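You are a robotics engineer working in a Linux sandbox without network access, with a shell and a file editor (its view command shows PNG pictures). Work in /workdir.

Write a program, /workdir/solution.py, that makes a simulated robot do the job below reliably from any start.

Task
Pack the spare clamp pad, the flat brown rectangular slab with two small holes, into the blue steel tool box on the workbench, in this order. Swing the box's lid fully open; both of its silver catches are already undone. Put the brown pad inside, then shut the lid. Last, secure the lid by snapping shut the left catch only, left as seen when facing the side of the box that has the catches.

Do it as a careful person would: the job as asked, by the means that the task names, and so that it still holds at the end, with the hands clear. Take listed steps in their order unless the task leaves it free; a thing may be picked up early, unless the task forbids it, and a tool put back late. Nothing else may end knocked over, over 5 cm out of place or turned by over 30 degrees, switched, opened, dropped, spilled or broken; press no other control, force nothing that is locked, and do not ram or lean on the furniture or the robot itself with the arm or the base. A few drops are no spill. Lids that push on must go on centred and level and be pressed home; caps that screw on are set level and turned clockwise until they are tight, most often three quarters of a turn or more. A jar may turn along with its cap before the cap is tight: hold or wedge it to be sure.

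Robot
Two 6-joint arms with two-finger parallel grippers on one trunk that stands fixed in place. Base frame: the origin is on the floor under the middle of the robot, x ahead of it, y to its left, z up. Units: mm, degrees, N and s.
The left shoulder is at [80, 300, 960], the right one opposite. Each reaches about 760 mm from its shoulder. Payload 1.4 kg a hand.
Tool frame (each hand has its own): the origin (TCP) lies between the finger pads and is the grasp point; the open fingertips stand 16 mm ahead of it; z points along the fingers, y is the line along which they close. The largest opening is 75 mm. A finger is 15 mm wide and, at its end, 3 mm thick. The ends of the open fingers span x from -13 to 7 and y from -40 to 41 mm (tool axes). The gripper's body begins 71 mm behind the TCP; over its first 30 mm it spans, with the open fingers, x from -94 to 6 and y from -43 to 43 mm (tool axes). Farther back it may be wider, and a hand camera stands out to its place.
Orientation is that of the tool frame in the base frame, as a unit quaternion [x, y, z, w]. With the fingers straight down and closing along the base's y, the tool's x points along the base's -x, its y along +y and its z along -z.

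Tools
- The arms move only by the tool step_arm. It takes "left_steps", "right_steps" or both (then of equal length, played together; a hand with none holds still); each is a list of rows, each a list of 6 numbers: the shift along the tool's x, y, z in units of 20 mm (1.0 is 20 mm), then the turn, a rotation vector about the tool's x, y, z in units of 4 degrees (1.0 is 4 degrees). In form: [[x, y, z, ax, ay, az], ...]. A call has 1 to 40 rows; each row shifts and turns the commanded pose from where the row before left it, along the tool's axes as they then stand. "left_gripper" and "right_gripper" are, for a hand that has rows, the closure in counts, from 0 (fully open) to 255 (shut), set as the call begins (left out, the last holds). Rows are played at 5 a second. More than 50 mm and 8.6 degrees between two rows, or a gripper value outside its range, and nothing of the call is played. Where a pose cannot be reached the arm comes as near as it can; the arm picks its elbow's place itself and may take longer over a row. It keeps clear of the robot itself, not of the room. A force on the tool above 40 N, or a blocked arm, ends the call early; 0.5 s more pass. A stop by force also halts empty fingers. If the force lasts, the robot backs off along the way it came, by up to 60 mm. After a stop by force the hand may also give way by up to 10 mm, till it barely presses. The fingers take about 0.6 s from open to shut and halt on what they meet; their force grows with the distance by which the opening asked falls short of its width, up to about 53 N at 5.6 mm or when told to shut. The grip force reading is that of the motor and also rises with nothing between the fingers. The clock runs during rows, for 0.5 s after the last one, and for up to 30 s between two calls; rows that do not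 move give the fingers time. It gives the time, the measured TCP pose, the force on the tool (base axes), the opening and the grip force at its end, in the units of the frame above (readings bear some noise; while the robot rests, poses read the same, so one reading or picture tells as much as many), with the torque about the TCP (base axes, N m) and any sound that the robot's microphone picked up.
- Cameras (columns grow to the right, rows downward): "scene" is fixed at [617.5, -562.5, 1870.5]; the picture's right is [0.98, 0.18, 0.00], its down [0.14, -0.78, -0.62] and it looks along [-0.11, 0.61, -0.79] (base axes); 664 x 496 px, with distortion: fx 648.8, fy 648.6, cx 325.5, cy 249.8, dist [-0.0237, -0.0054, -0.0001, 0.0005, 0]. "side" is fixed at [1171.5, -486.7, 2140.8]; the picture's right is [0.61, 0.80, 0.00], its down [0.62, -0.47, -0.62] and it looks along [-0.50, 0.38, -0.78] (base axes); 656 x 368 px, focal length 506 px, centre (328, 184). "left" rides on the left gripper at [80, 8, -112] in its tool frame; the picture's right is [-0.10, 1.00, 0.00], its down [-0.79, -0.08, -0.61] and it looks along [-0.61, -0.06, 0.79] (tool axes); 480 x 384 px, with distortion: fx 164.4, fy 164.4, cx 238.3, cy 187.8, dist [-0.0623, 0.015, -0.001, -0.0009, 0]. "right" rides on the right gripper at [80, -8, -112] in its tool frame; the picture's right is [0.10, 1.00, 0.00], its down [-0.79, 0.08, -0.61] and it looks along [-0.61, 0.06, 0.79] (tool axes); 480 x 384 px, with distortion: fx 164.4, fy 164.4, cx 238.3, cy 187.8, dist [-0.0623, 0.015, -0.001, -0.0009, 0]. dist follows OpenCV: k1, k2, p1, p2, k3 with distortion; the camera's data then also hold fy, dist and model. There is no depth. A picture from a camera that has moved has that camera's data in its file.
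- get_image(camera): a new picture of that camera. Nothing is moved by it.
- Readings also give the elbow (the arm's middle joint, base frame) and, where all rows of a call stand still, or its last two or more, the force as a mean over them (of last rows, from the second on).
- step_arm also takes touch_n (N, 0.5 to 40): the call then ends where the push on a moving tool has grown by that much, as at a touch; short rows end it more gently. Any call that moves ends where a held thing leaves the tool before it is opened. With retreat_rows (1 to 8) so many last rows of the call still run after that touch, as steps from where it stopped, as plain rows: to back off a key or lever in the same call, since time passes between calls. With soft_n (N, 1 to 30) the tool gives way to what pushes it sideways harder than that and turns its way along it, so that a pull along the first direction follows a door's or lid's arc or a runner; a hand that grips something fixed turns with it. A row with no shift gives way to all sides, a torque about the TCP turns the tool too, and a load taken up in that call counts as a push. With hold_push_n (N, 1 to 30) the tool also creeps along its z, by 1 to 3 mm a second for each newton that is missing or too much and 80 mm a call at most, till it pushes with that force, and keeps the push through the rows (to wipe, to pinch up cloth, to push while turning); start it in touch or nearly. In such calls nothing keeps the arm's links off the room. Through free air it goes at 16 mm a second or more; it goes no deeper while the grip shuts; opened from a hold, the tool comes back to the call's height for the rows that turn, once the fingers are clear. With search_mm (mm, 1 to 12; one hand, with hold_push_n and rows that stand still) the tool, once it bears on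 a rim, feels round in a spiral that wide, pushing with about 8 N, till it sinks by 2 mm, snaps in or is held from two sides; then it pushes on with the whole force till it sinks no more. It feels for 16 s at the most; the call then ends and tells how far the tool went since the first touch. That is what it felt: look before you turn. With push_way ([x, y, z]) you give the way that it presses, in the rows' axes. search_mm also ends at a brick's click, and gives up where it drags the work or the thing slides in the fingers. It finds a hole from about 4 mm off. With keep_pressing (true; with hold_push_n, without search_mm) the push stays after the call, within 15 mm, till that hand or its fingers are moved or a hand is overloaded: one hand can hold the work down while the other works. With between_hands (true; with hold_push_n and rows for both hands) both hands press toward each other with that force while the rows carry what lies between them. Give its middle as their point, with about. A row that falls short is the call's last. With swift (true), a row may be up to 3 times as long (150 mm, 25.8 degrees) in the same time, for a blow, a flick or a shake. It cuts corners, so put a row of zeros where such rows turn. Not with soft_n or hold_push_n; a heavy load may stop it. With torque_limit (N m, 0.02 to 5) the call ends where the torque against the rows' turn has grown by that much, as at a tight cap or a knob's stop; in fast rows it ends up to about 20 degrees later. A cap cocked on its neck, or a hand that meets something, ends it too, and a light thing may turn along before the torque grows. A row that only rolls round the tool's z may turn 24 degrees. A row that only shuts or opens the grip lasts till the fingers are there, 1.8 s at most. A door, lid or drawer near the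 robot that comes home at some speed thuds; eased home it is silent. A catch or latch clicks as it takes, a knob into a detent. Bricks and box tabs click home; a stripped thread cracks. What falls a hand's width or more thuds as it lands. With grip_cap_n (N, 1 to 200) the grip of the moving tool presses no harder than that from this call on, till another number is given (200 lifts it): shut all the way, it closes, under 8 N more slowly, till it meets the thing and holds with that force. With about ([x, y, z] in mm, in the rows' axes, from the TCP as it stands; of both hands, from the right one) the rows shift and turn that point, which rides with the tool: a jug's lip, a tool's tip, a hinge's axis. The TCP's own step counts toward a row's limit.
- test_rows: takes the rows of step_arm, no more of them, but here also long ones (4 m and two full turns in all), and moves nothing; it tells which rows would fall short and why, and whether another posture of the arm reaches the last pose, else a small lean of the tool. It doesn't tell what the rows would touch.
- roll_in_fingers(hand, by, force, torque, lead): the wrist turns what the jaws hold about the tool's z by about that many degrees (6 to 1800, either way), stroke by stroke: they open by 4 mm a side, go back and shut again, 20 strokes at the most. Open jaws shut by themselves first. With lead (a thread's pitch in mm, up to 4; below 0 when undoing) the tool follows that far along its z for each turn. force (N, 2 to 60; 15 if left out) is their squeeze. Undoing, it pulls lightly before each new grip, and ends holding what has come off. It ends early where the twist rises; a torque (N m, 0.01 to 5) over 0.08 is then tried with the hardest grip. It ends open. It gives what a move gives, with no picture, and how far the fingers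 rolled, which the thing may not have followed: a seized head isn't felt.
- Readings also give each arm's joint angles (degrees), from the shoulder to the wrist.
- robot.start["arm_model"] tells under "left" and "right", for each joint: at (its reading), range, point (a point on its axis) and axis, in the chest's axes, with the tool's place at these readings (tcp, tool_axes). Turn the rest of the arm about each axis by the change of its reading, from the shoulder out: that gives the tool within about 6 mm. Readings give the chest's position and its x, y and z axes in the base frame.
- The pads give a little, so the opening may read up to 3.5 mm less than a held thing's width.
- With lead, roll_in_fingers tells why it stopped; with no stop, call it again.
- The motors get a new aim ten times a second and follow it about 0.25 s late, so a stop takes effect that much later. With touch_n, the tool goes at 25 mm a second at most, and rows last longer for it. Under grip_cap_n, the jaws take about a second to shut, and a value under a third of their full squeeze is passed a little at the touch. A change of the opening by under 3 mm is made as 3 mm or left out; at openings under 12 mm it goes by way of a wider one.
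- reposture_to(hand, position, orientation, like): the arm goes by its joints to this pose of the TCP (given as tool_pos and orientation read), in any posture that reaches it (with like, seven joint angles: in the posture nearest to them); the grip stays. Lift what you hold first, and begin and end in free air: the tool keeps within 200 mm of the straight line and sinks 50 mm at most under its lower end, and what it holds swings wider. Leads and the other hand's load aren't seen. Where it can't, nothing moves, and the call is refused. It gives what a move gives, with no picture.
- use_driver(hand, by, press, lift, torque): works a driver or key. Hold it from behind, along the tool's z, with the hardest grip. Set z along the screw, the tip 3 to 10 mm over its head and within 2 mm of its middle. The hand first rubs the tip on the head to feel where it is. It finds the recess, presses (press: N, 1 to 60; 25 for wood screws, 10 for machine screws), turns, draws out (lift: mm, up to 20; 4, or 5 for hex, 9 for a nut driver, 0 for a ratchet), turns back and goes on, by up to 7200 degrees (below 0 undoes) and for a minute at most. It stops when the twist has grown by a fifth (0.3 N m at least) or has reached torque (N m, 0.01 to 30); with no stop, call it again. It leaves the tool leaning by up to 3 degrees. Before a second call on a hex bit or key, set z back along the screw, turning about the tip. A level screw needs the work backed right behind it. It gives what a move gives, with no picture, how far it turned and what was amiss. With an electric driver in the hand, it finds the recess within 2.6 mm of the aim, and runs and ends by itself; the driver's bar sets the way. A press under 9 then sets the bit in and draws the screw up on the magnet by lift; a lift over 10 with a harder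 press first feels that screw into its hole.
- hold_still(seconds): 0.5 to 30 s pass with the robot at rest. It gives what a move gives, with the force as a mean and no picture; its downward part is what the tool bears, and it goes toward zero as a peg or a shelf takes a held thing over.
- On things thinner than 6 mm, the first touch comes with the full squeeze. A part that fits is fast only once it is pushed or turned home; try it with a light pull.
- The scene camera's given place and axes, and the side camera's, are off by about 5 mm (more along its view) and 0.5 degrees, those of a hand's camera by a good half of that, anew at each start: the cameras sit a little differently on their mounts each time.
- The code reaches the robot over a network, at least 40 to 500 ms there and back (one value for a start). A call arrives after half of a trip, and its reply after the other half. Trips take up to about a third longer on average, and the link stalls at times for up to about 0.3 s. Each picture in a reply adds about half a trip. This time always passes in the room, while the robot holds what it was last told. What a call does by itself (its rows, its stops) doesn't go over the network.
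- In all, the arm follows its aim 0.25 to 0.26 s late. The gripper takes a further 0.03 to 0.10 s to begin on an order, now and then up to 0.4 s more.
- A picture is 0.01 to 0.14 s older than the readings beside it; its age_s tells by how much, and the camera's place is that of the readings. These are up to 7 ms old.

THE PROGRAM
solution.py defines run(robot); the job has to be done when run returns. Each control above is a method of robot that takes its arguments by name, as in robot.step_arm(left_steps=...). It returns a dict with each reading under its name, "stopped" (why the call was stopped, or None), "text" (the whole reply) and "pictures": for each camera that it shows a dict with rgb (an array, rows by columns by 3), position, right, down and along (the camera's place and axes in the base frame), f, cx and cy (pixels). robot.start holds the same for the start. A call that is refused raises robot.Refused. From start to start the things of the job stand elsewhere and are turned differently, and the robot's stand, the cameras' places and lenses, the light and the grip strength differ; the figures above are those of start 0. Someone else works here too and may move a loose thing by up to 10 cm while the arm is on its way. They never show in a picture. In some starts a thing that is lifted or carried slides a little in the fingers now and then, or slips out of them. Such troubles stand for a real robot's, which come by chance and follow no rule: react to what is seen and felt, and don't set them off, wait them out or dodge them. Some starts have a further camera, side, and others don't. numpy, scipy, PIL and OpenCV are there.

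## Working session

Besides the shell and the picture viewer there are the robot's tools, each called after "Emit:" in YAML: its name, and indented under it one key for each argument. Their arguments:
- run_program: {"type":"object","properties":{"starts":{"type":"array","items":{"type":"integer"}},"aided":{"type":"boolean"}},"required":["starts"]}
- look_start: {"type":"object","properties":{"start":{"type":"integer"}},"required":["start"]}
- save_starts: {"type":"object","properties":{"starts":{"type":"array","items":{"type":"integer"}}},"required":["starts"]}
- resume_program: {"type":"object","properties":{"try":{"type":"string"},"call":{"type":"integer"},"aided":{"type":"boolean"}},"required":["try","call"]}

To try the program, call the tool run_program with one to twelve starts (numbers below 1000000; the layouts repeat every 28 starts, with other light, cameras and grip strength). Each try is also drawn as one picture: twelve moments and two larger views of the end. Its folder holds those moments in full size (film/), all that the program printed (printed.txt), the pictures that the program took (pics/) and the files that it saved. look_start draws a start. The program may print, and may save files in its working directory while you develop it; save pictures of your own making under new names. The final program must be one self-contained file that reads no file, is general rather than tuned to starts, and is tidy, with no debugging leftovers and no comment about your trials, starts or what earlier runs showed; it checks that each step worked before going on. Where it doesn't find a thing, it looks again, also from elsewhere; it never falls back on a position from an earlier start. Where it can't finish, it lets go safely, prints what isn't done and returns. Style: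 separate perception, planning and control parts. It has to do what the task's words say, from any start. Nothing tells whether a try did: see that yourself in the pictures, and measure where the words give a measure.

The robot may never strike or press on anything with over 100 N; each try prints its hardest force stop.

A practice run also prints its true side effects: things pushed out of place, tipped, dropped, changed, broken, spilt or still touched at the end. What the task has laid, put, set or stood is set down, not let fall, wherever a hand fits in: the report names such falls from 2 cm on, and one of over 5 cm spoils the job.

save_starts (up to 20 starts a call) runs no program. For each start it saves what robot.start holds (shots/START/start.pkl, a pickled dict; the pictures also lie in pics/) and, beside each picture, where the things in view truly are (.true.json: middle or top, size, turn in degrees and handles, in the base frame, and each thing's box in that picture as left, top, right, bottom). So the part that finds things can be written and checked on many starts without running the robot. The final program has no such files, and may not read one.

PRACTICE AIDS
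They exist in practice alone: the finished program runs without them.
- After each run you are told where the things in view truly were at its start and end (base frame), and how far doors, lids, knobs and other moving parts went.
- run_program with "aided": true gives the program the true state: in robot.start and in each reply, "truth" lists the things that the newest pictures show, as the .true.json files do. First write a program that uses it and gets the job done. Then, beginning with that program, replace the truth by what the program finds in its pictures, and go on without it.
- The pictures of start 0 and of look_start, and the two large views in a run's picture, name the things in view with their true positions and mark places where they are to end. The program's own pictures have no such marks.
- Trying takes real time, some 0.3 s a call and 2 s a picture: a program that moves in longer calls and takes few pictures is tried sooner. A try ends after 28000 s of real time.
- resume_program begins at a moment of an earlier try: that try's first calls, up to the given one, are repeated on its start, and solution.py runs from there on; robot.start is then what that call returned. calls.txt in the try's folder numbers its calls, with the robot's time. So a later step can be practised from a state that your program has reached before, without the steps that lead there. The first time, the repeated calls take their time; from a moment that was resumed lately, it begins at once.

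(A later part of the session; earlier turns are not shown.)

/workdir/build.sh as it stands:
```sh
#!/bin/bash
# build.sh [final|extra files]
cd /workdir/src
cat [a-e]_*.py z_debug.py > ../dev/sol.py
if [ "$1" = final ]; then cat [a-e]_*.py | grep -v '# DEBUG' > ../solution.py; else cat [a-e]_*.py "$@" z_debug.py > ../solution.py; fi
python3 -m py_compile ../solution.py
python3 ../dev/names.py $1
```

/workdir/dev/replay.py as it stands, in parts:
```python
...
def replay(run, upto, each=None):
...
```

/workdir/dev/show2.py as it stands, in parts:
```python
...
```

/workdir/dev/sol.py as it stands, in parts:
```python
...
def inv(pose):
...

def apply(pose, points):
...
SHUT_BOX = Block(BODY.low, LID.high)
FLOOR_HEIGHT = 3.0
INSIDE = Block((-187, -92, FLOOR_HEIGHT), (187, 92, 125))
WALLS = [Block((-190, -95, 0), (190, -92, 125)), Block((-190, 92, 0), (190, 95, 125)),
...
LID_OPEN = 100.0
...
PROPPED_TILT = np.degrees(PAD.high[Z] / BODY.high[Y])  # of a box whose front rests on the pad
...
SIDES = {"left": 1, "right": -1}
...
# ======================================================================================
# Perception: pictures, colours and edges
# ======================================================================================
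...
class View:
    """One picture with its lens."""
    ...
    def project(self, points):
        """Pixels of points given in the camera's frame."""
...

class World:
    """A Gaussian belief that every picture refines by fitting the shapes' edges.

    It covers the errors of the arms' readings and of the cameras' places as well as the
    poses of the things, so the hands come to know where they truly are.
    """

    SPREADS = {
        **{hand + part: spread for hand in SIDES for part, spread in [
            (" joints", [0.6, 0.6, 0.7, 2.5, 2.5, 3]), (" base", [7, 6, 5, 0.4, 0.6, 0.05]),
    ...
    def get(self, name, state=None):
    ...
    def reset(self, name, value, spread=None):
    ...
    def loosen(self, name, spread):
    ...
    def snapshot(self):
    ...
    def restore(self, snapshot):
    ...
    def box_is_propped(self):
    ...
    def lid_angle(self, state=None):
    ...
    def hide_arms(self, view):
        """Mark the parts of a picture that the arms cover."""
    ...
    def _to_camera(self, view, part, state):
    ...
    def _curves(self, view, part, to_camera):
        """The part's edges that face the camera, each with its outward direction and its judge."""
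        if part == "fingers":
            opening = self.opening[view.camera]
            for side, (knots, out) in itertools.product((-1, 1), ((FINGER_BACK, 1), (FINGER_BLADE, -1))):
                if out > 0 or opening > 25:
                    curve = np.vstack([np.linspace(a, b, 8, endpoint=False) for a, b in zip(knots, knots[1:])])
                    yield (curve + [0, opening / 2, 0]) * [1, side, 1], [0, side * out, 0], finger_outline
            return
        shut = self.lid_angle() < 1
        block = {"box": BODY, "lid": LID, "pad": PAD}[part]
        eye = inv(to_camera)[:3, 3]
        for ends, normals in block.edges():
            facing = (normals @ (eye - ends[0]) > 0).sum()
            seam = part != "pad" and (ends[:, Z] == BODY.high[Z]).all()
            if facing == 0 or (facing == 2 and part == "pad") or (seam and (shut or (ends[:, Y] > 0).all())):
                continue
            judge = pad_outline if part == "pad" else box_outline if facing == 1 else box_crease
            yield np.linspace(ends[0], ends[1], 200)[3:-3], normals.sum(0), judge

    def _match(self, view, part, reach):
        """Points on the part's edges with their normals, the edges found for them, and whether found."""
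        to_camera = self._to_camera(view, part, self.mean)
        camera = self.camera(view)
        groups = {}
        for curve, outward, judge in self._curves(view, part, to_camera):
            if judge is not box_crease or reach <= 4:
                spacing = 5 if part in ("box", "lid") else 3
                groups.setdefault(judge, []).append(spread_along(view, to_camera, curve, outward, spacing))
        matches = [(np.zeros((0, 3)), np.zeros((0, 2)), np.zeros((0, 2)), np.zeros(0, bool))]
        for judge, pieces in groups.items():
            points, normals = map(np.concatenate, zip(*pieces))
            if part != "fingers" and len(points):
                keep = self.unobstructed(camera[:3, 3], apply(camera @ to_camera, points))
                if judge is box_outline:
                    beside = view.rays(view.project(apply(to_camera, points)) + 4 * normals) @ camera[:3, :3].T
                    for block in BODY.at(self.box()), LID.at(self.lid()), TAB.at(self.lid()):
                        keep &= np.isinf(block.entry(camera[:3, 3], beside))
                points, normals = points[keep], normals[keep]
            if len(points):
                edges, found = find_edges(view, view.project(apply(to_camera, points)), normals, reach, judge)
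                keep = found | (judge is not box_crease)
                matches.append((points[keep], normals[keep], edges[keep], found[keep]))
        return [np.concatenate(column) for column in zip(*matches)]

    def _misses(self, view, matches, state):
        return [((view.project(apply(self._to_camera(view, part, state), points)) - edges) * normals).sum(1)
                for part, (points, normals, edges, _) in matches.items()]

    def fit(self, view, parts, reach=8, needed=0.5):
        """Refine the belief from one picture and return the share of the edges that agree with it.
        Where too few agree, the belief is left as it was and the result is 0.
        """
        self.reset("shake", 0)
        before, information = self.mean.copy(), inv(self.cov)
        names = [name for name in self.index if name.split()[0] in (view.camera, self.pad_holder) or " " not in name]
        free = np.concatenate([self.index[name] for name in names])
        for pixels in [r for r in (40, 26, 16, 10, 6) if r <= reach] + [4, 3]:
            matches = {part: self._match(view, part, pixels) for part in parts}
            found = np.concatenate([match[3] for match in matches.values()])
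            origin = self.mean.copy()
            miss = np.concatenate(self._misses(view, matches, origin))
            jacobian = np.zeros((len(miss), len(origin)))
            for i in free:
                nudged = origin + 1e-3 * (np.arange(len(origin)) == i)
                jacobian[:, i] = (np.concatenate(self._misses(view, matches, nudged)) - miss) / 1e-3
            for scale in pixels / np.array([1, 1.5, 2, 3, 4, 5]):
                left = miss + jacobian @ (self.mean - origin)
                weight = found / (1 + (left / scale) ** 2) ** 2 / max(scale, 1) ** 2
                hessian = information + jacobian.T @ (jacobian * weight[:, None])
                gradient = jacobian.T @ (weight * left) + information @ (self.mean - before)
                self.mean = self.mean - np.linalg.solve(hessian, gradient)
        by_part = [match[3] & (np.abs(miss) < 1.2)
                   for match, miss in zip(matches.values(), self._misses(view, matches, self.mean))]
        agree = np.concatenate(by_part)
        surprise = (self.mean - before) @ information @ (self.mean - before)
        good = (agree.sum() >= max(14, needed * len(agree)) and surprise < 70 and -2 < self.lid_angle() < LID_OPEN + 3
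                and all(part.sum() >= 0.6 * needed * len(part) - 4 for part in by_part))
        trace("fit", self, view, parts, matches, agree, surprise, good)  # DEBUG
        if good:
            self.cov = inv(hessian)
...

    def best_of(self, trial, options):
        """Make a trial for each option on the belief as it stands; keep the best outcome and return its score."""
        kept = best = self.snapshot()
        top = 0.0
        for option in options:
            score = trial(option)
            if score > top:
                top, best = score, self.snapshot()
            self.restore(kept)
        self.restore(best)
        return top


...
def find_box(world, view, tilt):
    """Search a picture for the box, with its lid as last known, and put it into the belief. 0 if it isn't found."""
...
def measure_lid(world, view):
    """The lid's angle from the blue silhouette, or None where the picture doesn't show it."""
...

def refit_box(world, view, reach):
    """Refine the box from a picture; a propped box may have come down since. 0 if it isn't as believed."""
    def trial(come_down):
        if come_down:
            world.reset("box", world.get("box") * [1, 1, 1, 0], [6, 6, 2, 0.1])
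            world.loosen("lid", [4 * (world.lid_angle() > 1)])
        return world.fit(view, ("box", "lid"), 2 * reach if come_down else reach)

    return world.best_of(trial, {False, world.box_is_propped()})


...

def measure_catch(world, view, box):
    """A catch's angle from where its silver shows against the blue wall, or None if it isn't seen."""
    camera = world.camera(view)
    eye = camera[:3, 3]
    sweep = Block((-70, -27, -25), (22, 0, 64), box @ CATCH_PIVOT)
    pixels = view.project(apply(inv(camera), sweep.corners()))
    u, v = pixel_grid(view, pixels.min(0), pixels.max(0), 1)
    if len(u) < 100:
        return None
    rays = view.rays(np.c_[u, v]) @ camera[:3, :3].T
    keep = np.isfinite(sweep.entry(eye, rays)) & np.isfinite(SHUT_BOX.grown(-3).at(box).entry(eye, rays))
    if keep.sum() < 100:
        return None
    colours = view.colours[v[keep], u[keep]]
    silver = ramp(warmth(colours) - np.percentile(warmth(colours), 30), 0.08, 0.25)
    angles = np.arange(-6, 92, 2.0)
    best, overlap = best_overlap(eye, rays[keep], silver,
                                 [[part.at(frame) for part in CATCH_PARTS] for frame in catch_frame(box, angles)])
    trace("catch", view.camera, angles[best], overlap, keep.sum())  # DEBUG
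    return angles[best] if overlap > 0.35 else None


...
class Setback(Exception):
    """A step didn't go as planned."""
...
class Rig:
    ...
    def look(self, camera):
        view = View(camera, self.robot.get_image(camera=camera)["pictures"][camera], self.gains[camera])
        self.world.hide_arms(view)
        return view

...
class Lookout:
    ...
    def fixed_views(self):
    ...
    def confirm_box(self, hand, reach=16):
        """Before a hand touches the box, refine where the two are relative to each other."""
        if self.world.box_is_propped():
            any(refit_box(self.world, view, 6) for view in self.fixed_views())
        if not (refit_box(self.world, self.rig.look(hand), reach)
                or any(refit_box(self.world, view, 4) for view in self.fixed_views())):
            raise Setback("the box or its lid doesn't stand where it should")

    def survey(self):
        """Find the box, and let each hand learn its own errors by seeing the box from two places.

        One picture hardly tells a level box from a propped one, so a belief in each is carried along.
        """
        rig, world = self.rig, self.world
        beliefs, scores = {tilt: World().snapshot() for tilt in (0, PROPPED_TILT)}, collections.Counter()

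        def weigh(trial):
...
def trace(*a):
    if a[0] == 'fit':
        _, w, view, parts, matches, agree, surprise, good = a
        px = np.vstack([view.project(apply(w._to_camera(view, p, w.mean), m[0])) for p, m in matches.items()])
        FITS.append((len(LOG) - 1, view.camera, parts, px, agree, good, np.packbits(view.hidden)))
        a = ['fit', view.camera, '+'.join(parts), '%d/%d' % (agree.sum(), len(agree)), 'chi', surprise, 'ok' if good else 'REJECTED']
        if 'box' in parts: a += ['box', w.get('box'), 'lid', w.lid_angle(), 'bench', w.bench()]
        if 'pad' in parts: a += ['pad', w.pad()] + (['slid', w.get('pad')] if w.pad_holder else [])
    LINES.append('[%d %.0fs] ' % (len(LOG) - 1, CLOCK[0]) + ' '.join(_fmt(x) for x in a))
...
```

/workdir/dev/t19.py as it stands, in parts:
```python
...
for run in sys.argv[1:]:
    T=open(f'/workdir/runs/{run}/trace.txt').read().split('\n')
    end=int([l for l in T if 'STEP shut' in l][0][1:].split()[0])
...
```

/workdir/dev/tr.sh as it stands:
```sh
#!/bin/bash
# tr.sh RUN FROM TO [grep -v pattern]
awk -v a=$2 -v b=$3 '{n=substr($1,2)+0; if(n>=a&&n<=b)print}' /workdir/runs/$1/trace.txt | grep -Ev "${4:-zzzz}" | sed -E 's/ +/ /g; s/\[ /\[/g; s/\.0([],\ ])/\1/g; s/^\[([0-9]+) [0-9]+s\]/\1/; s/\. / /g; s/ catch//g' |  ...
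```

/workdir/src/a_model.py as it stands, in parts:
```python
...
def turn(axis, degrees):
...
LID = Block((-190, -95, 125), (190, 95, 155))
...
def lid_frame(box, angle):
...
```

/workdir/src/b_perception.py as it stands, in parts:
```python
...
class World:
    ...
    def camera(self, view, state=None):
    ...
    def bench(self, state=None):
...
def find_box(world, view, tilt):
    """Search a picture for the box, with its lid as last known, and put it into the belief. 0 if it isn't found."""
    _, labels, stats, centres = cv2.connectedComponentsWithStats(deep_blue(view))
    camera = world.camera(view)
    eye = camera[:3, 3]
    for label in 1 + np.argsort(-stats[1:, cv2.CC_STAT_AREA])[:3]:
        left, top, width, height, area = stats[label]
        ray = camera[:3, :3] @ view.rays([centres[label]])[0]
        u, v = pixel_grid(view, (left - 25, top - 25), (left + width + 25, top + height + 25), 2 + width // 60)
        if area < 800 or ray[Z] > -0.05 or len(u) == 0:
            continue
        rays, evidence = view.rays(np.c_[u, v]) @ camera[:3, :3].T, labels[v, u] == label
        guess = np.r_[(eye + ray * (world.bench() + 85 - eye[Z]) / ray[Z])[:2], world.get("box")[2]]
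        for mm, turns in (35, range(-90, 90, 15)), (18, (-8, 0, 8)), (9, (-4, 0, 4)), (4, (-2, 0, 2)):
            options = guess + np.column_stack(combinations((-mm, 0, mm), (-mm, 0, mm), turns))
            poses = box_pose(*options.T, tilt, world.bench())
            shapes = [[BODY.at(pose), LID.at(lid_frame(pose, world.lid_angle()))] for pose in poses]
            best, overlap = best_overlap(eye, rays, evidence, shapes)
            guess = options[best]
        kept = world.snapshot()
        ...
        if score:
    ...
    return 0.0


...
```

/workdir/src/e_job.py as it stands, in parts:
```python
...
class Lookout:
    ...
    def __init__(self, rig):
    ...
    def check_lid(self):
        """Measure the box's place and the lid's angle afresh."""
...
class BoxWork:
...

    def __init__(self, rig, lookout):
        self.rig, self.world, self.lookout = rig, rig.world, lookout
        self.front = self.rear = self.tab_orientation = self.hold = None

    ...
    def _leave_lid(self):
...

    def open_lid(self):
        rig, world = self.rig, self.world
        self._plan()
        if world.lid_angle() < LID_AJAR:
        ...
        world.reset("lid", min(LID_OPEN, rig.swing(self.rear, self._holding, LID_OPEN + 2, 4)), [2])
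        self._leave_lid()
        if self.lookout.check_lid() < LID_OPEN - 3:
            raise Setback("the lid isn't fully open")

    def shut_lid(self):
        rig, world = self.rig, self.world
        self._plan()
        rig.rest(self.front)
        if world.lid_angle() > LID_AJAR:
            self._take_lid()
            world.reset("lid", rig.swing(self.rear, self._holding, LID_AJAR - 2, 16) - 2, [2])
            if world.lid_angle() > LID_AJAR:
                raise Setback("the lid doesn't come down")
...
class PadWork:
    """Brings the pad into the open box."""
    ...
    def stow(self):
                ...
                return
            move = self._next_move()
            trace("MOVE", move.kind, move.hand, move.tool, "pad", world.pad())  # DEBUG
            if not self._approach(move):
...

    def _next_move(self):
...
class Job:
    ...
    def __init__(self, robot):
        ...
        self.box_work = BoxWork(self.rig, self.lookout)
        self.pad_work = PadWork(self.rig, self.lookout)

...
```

View /workdir/view/z.png

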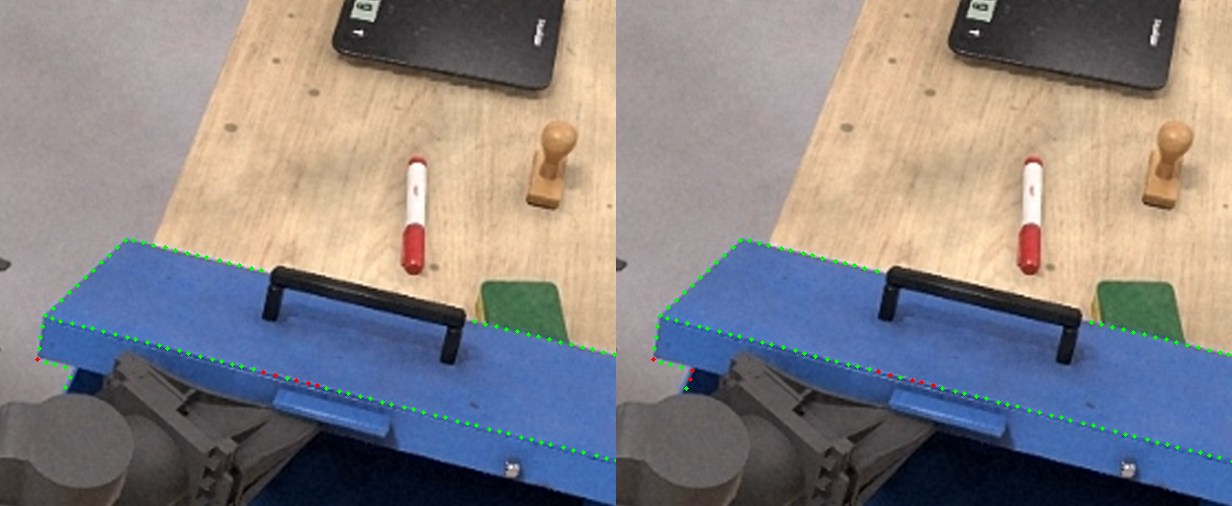

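```bash
cd /workdir/dev && python3 show2.py 019_start80 19 260,200,620,450 1.9
```

```text
(no output)
```

View /workdir/view/z.png

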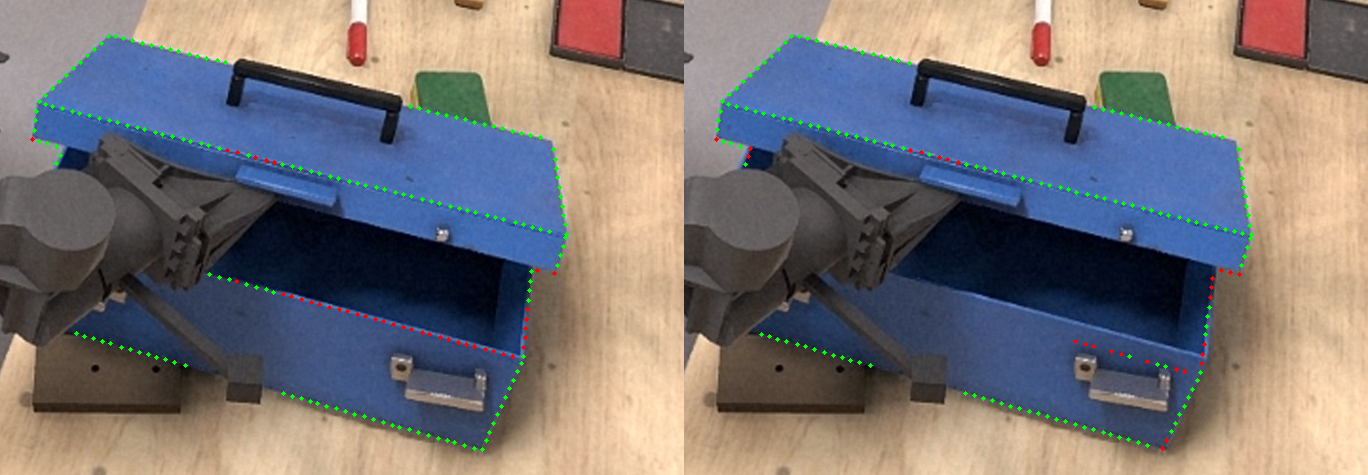

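```bash
cd /workdir && python3 - <<'E'
p='src/b_perception.py'; s=open(p).read()
s=s.replace('''            judge = pad_outline if part == "pad" else box_outline if facing == 1 else box_crease
''','''            if seam and facing == 2:  # a near rim shows by its inner edge, against the dark inside
                ends = ends - WALL * normals.sum(0) * [1, 1, 0]
            judge = pad_outline if part == "pad" else box_outline if facing == 1 else box_crease
''')
s=s.replace('''        """Points on the part's edges with their normals, the edges found for them, and whether found."""
''','''        """Points on the part's edges, each with the edge that the picture shows near it."""
''')
s=s.replace('''        matches = [(np.zeros((0, 3)), np.zeros((0, 2)), np.zeros((0, 2)), np.zeros(0, bool))]
''','''        matches = [(np.zeros((0, 3)), *np.zeros((2, 0, 2)), *np.zeros((2, 0), bool))]
''')
s=s.replace('''                keep = found | (judge is not box_crease)
                matches.append((points[keep], normals[keep], edges[keep], found[keep]))
        return [np.concatenate(column) for column in zip(*matches)]

    def _misses(self, view, matches, state):
        return [((view.project(apply(self._to_camera(view, part, state), points)) - edges) * normals).sum(1)
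                for part, (points, normals, edges, _) in matches.items()]
''','''                matches.append((points, normals, edges, found, np.full(len(found), judge is not box_crease)))
        return Match(*map(np.concatenate, zip(*matches)))

    def _misses(self, view, matches, state):
        return [((view.project(apply(self._to_camera(view, part, state), points)) - edges) * normals).sum(1)
                for part, (points, normals, edges, *_) in matches.items()]
''')
s=s.replace("found = np.concatenate([match[3] for match in matches.values()])","found = np.concatenate([match.found for match in matches.values()])")
a=s.index("        by_part = [match[3]"); b=s.index("    def best_of(")
s=s[:a]+'''        agreeing = [match.found & (np.abs(miss) < 1.2)
                    for match, miss in zip(matches.values(), self._misses(view, matches, self.mean))]
        hits = np.array([agree.sum() for agree in agreeing])
        due = np.array([(agree | match.due).sum() for agree, match in zip(agreeing, matches.values())])
        surprise = (self.mean - before) @ information @ (self.mean - before)
        good = (hits.sum() >= max(14, needed * due.sum()) and (hits >= 0.6 * needed * due - 4).all()
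                and surprise < 70 and -2 < self.lid_angle() < LID_OPEN + 3)
        trace("fit", self, view, parts, matches, np.concatenate(agreeing), surprise, good, due.sum())  # DEBUG
        if not good:
            self.mean = before
            return 0.0
        self.cov = inv(hessian)
        return hits.sum() / sum(len(agree) for agree in agreeing)

'''+s[b:]
s=s.replace('''class World:
''','''# For points on a shape's edges: their normals in the picture, the pixels of the edges that were found there,
# and whether an edge is due. An outline always is; a crease may be too faint to see.
Match = collections.namedtuple("Match", "points normals edges found due")


class World:
''')
a=s.index("def refit_box("); b=s.index("def measure_catch(")
s=s[:a]+'''def refit_box(world, views, reach):
    """Refine the box from pictures; a propped box may have come down since. 0 if it isn't as believed."""
    def trial(come_down):
        if come_down:
            world.reset("box", world.get("box") * [1, 1, 1, 0], [6, 6, 2, 0.1])
            world.loosen("lid", [4 * (world.lid_angle() > 1)])
        return sum(world.fit(view, ("box", "lid"), reach if view.camera in SIDES or come_down else 4) for view in views)

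    return world.best_of(trial, {False, world.box_is_propped()})


def track_box(world, view):
    """Follow the box and its lid, which may both have moved, in a new picture. 0 if they aren't seen."""
    def trial(tilt):
        angle = measure_lid(world, view)
        world.reset("lid", world.lid_angle() if angle is None else angle, [4])
        world.loosen("box", [4, 4, 1.5, 0])
        return world.fit(view, ("box", "lid"), 10) if tilt is None else 0.95 * find_box(world, view, tilt)

    return world.best_of(trial, (None, 0, PROPPED_TILT))


'''+s[b:]
open(p,'w').write(s)
p='src/a_model.py'; s=open(p).read()
s=s.replace("FLOOR_HEIGHT = 3.0\n","WALL = FLOOR_HEIGHT = 3.0\n")
open(p,'w').write(s)
p='src/z_debug.py'; s=open(p).read()
s=s.replace("agree, surprise, good = a","agree, surprise, good, due = a").replace("'%d/%d' % (agree.sum(), len(agree))","'%d/%d/%d' % (agree.sum(), due, len(agree))")
open(p,'w').write(s)
p='src/e_job.py'; s=open(p).read()
a=s.index("        if self.world.box_is_propped():\n            any("); b=s.index("    def survey(")
s=s[:a]+'''        views = [*(self.fixed_views() if self.world.box_is_propped() else ()), self.rig.look(hand)]
        if not (refit_box(self.world, views, reach) or refit_box(self.world, list(self.fixed_views()), reach)):
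            raise Setback("the box or its lid doesn't stand where it should")

'''+s[b:]
open(p,'w').write(s)
E
./build.sh; cd dev; cat > t20.py <<'E'
# new perception on the states of replayed runs: scores of the tilt hypotheses
from replay import *
import sol,copy
for spec in sys.argv[1:]:
    run,end=spec.split(':'); end=int(end)
    def each(i,S,rig,L):
        if L[i][0]=='get_image' and i>9 and rig.world.get('box')[0]:
            c,=L[i][2]['pictures']
            if not any(l.startswith(f'[{i} ') and 'box+lid' in l for l in T): return
            w=sol.World(); w.__dict__.update(copy.deepcopy(rig.world.__dict__))
            v=sol.View(c,L[i][2]['pictures'][c],rig.gains[c]); w.hide_arms(v); kept=w.snapshot(); out=[]
            for wall in 0,3:
                sol.WALL=wall; out+=['%.2f'%w.fit(v,('box','lid'),10)]; w.restore(kept)
            t=0 if w.box_is_propped() else 5.7
            w.reset('box',[*w.get('box')[:3],t],[6,6,2,.1+t/14]); w.loosen('lid',[4*(w.lid_angle()>1)])
            out+=['other %.2f'%w.fit(v,('box','lid'),10)]; w.restore(kept)
            if c in('scene','side'):
                for t in 0,sol.PROPPED_TILT:
                    a=sol.measure_lid(w,v); w.reset('lid',w.lid_angle() if a is None else a,[4]); out+=['find %.2f'%sol.find_box(w,v,t)]; w.restore(kept)
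            print(run[9:],i,c,'tilt %.0f lid %.0f'%(w.get('box')[3],w.lid_angle()),*out)
    T=open(f'/workdir/runs/{run}/trace.txt').read().split('\n')
    replay(run,end,each)
E
(python3 t20.py 019_start80:41 019_start62:200 019_start73:200 > /tmp/a.txt & python3 t20.py 016_start4:200 019_start74:200 > /tmp/b.txt; wait; cat /tmp/a.txt /tmp/b.txt)
```

```text
80 11 scene tilt 6 lid 0 0.99 0.99 other 0.53 find 0.81 find 0.99
80 12 right tilt 6 lid 0 0.96 0.96 other 0.00
80 19 scene tilt 0 lid 30 0.76 0.76 other 0.91 find 0.77 find 0.91
80 20 left tilt 0 lid 30 0.00 0.00 other 0.76
80 21 scene tilt 0 lid 30 0.77 0.78 other 0.91 find 0.78 find 0.91
80 39 scene tilt 0 lid 100 0.00 0.00 other 0.94 find 0.00 find 0.00
80 40 side tilt 0 lid 100 0.00 0.00 other 0.88 find 0.00 find 0.87
62 11 scene tilt 5 lid 0 0.95 0.95 other 0.64 find 0.75 find 0.94
62 12 right tilt 5 lid 0 0.90 0.90 other 0.54
62 19 scene tilt 5 lid 21 0.87 0.91 other 0.72 find 0.81 find 0.91
62 20 left tilt 5 lid 21 0.96 0.95 other 0.48
62 39 scene tilt 5 lid 100 0.87 0.86 other 0.00 find 0.61 find 0.00
62 58 scene tilt -0 lid 94 0.91 0.85 other 0.72 find 0.91 find 0.00
62 72 right tilt 0 lid 94 0.92 0.92 other 0.00
62 88 left tilt 0 lid 94 0.95 0.95 other 0.00
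62 98 right tilt 0 lid 16 0.92 0.74 other 0.55
62 117 scene tilt 0 lid 0 0.95 0.95 other 0.63 find 0.95 find 0.00
62 119 right tilt 0 lid -0 0.93 0.93 other 0.00
62 138 right tilt 0 lid -0 0.95 0.95 other 0.00
Done.
73 11 right tilt -0 lid -0 0.99 0.99 other 0.00
73 17 left tilt -0 lid 23 0.90 0.93 other 0.00
73 36 scene tilt -0 lid 100 0.75 0.70 other 0.59 find 0.00 find 0.00
73 51 right tilt -0 lid 100 0.86 0.86 other 0.00
73 65 left tilt -0 lid 100 0.97 0.97 other 0.00
73 74 right tilt 0 lid 18 0.93 0.84 other 0.00
73 95 scene tilt 0 lid 0 0.80 0.80 other 0.53 find 0.80 find 0.00
73 97 right tilt 0 lid -0 0.93 0.93 other 0.00
73 116 right tilt 0 lid -0 0.89 0.89 other 0.00
Done.
4 11 scene tilt 5 lid -0 0.99 0.99 other 0.66 find 0.67 find 0.99
4 12 right tilt 5 lid -0 0.99 0.99 other 0.00
4 18 scene tilt 0 lid 29 0.98 0.97 other 0.80 find 0.97 find 0.80
4 19 left tilt 0 lid 29 0.88 0.89 other 0.00
4 42 scene tilt 0 lid 100 0.96 0.74 other 0.73 find 0.00 find 0.00
4 66 left tilt -0 lid 100 0.96 0.96 other 0.00
4 76 right tilt 0 lid 18 0.96 0.81 other 0.51
4 96 scene tilt 0 lid 0 0.99 0.99 other 0.64 find 0.99 find 0.00
4 98 right tilt 0 lid -0 0.95 0.95 other 0.00
4 119 right tilt 0 lid -0 0.86 0.86 other 0.45
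Done.
74 11 right tilt -0 lid 0 0.98 0.98 other 0.00
74 20 left tilt 0 lid 23 0.88 0.92 other 0.00
74 39 scene tilt 0 lid 100 0.73 0.61 other 0.60 find 0.00 find 0.00
74 71 left tilt -0 lid 100 0.85 0.85 other 0.00
74 82 left tilt -0 lid 100 0.91 0.91 other 0.00
74 93 right tilt -0 lid 18 0.97 0.82 other 0.51
74 115 scene tilt -0 lid 0 0.80 0.80 other 0.52 find 0.80 find 0.00
74 117 right tilt -0 lid -0 0.95 0.95 other 0.00
74 136 right tilt -0 lid -0 0.94 0.94 other 0.00
Done.
```

```bash
cd /workdir && python3 - <<'E'
p='src/b_perception.py'; s=open(p).read()
s=s.replace('''            if seam and facing == 2:  # a near rim shows by its inner edge, against the dark inside
                ends = ends - WALL * normals.sum(0) * [1, 1, 0]
''','')
s=s.replace('''    eye = camera[:3, 3]
    for label in 1 + np.argsort''','''    eye, yaw = camera[:3, 3], world.get("box")[2]
    middle = (apply(lid_frame(turn(Z, yaw), world.lid_angle()), (0, 0, LID.low[Z])) + (0, 0, 45)) / 2
    for label in 1 + np.argsort''')
s=s.replace('''np.r_[(eye + ray * (world.bench() + 85 - eye[Z]) / ray[Z])[:2], world.get("box")[2]]''','''np.r_[(eye - middle + ray * (world.bench() + middle[Z] - eye[Z]) / ray[Z])[:2], yaw]''')
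s=s.replace("for mm, turns in (35, range(-90, 90, 15)), (18,","for mm, turns in (35, range(-90, 90, 15)), (25, (-15, 0, 15)), (18,")
open(p,'w').write(s)
p='src/a_model.py'; s=open(p).read()
s=s.replace("WALL = FLOOR_HEIGHT = 3.0\n","FLOOR_HEIGHT = 3.0\n")
open(p,'w').write(s)
E
./build.sh; cd dev; sed -i 's/for wall in 0,3:/for wall in 0,:/' t20.py
(python3 t20.py 019_start80:41 019_start62:60 019_start73:40 > /tmp/a.txt & python3 t20.py 016_start4:44 019_start74:40 019_start57:40 019_start82:40 > /tmp/b.txt; wait; cat /tmp/a.txt /tmp/b.txt | grep find); cat t7.py;  python3 show2.py 019_start74 39,115 260,60,640,420 1.7
```

```text
80 11 scene tilt 6 lid 0 0.99 other 0.53 find 0.80 find 0.99
80 19 scene tilt 0 lid 30 0.76 other 0.93 find 0.76 find 0.93
80 21 scene tilt 0 lid 30 0.77 other 0.90 find 0.77 find 0.92
80 39 scene tilt 0 lid 100 0.00 other 0.92 find 0.00 find 0.92
80 40 side tilt 0 lid 100 0.00 other 0.87 find 0.00 find 0.87
62 11 scene tilt 5 lid 0 0.95 other 0.64 find 0.70 find 0.94
62 19 scene tilt 5 lid 21 0.87 other 0.70 find 0.71 find 0.90
62 39 scene tilt 5 lid 100 0.87 other 0.00 find 0.00 find 0.89
62 58 scene tilt -0 lid 94 0.91 other 0.70 find 0.91 find 0.70
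73 36 scene tilt -0 lid 100 0.75 other 0.59 find 0.75 find 0.58
4 11 scene tilt 5 lid -0 0.99 other 0.66 find 0.65 find 0.99
4 18 scene tilt 0 lid 29 0.98 other 0.80 find 0.97 find 0.80
4 42 scene tilt 0 lid 100 0.96 other 0.74 find 0.96 find 0.74
74 39 scene tilt 0 lid 100 0.73 other 0.59 find 0.73 find 0.59
57 38 scene tilt -0 lid 100 0.89 other 0.71 find 0.88 find 0.71
82 36 scene tilt -0 lid 100 0.68 other 0.53 find 0.67 find 0.54
from common import *; from sol import *
import sys,vis
def world_of(d):
    w=World()
    for h in SIDES:
        w.joints[h]=Arm(h).joints(make_pose(Rotation.from_quat(d[h+'_orientation']),d[h+'_tool_pos'])); w.opening[h]=d[h+'_opening']
    return w
if __name__=='__main__':
  for s in range(int(sys.argv[1]),int(sys.argv[2])):
    d,T=load(s); out=[s,'T' if T['tool box']['tilt']>2 else '']
    for c in ['scene','side']:
      if c in d['pictures']:
        out+=['|']
        for tilt in 0,PROPPED_TILT:
            w=world_of(d); v=View(c,d['pictures'][c],white_balance(d['pictures'][c]['rgb'])); w.hide_arms(v); LINES.clear()
            ok=find_box_either_way(w,v,tilt); out+=['%d%s'%(100*ok,'!' if abs(w.get('box')[2])>5 else '')]
    print(*out,end=' ;  ')
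```

View /workdir/view/z.png

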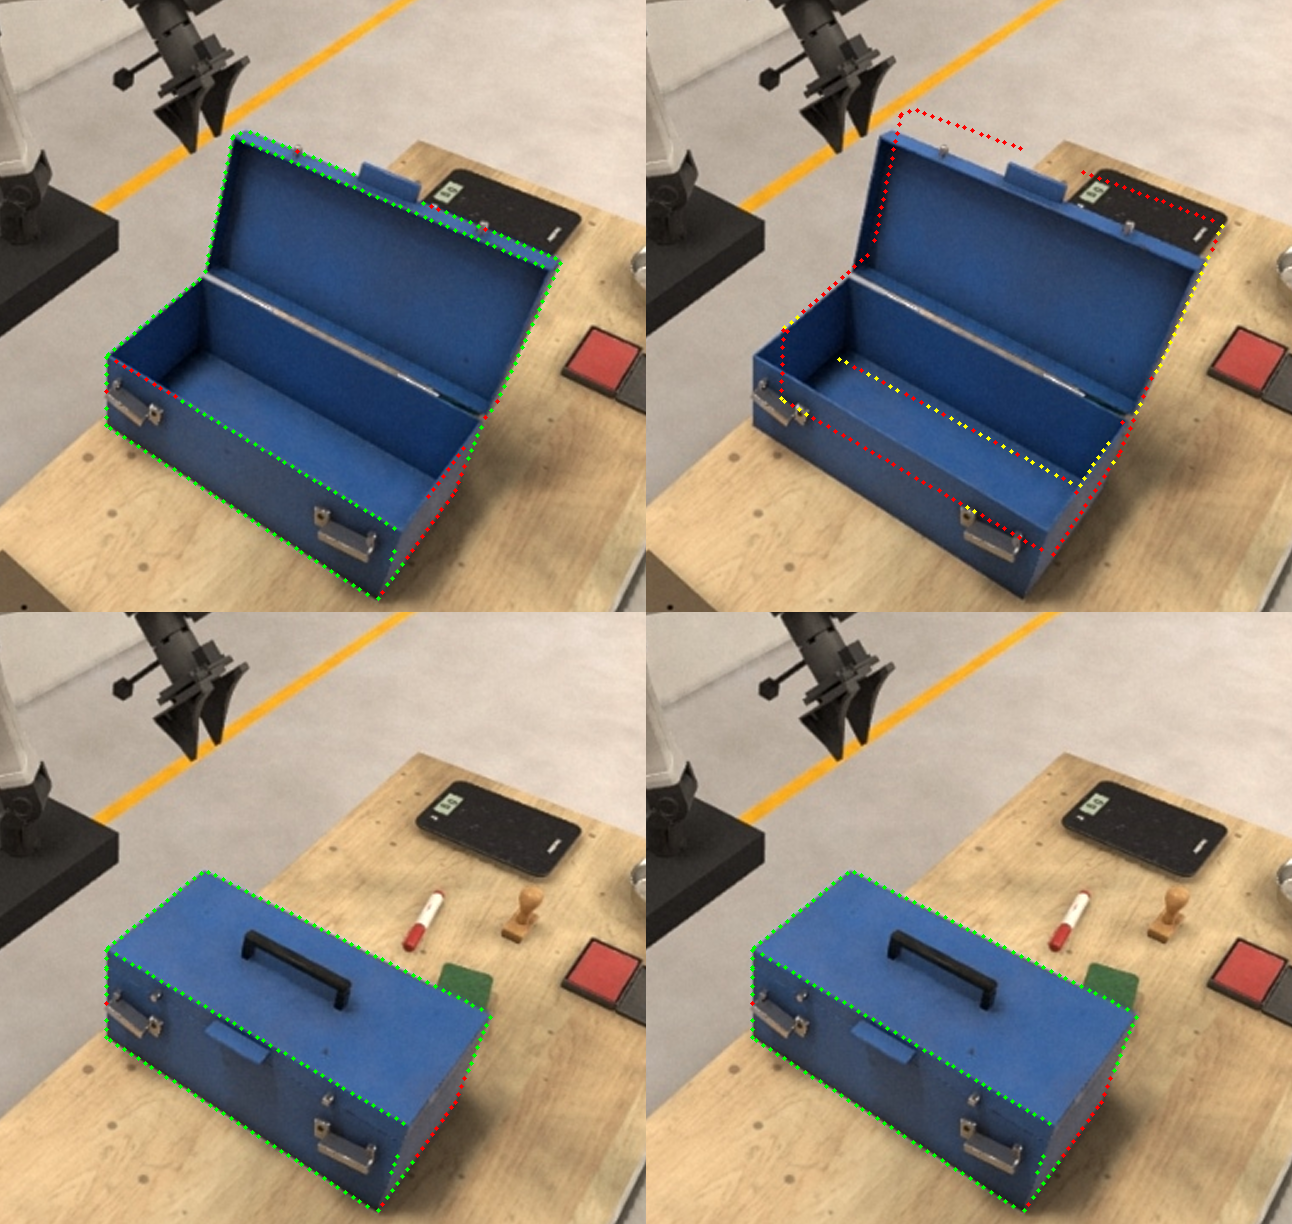

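```bash
cd /workdir && python3 - <<'E'
p='src/e_job.py'; s=open(p).read()
s=s.replace('''    def open_lid(self):
        rig, world = self.rig, self.world
''','''    def _swing_open(self):
        rig, world = self.rig, self.world
''')
s=s.replace('''        self._leave_lid()
        if self.lookout.check_lid() < LID_OPEN - 3:
            raise Setback("the lid isn't fully open")
''','''        self._leave_lid()

    def lid_is_open(self):
        return self.world.lid_angle() > LID_OPEN - 3

    def open_lid(self):
        if not self.lid_is_open():
            self._swing_open()
        self.lookout.check_lid()
        if not self.lid_is_open():
            raise Setback("the lid isn't fully open")
''')
s=s.replace('''    def __init__(self, rig, lookout):
        self.rig, self.world, self.lookout = rig, rig.world, lookout
        self.planner''','''    def __init__(self, rig, lookout, box_work):
        self.rig, self.world, self.lookout, self.box_work = rig, rig.world, lookout, box_work
        self.planner''')
s=s.replace('''                return
            move = self._next_move()''','''                return
            if not self.box_work.lid_is_open():
                self.box_work.open_lid()
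            move = self._next_move()''')
s=s.replace("PadWork(self.rig, self.lookout)","PadWork(self.rig, self.lookout, self.box_work)")
open(p,'w').write(s)
E
./build.sh; dev/tr.sh 019_start73 10 18 'fit' | cut -c1-140; cd dev; (python3 t7.py 0 20 > /tmp/a.txt & python3 t7.py 20 40 > /tmp/b.txt; wait; cat /tmp/a.txt /tmp/b.txt)
```

```text
10 step right 24 [555.4 -62.9 1031.7 -25.2 4.8 -90 ] F [-3.3 -1.8 0 ] open 0.00
10 lag [25 33 -42 -35 33 -13.] [-5 31 12 -51 -2 29.]
12 step right 8 [586.5 -24.1 1031.5 -25 4.8 -90 ] F [-5.7 -3 0.4] open 0.00
12 lag [25 33 -42 35 33 13.] [21 0 39 -33 51 13.]
13 NOTE stopped in row 23 (right hand): the arm was blocked (hand on something outside); the commanded pose is now the measured one ['stoppe
13 step right 23 [589.3 -0.1 1114.4 -26 6.1 -91.9] F [-2.7 -1.7 -0.1] open 0.00
13 lag [25 -33 -42 35 33 -3.] [-25 33 42 -35 -33 3.]
13 swing 22.00 strain [-0.2 0.3 0.4 -0.3 -0.3 0 ] 0.41
14 NOTE stopped in row 13 (right hand): the arm was blocked (hand on something outside); the commanded pose is now the measured one ['stoppe
14 step right 13 [589.6 3.7 1121.6 -26.3 5.5 -90.9] F [-1.2 -1.7 -1 ] open 0.00
14 lag [25 -33 -42 35 33 -13.] [0 0 0 0 0 10.]
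14 swing 24.25 strain [-0.2 0.3 0.4 -0.3 -0.3 0.1] 0.41
15 step right 4 [589.5 3.8 1122 -26.2 5.4 -90.8] F [-3.4 -4 -4.1] open 0.00
15 lag [25 -33 -42 35 33 -13.] [1 0 6 -3 9 5.]
16 step left 24 [367.1 55.5 1106.6 89.9 24.4 89.9] F [1.1 -2.7 0.9] open 58.00
16 lag [25 33 42 -35 -33 -13.] [2 -2 -62 87 -21 33.]
18 step left 5 [373.7 55.9 1103 90 23.2 90.2] F [-1.9 3.3 -0.2] open 58.00
18 lag [-25 33 -42 35 -33 -13.] [13 -1 -25 -12 -8 -12.]
0  | 100 67 | 87 62 ;  1  | 93 64 | 91 74 ;  2  | 79 54 | 95 71 ;  3  | 83 55 | 78 53 ;  4 T | 65 99 | 65 95 ;  5  | 97 69 | 83 54 ;  6 T | 69! 96 | 71 91 ;  7  | 72 42 | 94 69 ;  8  | 96 68 | 82 54 ;  9  | 92 60 | 79 61! ;  10  | 96 67 | 96 66 ;  11  | 96 65 | 84 57 ;  12  | 95 69 | 95 75 ;  13  | 95 67 | 73 48 ;  14  | 81 53 | 96 68 ;  15  | 94 64 | 94 75 ;  16  | 96 53 | 84 64 ;  17  | 94 64 | 78 56 ;  18  | 84 53 | 95 75 ;  19  | 98 65 | 95 69 ;  20  | 83 58 | 84 55 ;  21  | 95 71 | 84 66 ;  22  | 83 53 | 98 73 ;  23  | 99 72 | 74 49 ;  24 T | 52 96 | 56 75 ;  25  | 97 69 | 74 50 ;  26  | 73 42 | 89 49 ;  27  | 96 70 | 98 66 ;  28  | 99 63 | 94 69 ;  29  | 99 71 | 91 68 ;  30  | 94 67 | 83 61 ;  31  | 96 64 | 72 63! ;  32 T | 67! 76 | 62 77 ;  33  | 96 65 | 92 67 ;  34 T | 67 93 | 62! 81 ;  35  | 94 62 | 90 59 ;  36  | 96 70 | 80 59 ;  37  | 98 63 | 92 72 ;  38  | 83 57 | 80 55 ;  39  | 96 59 | 73 47 ;  
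```

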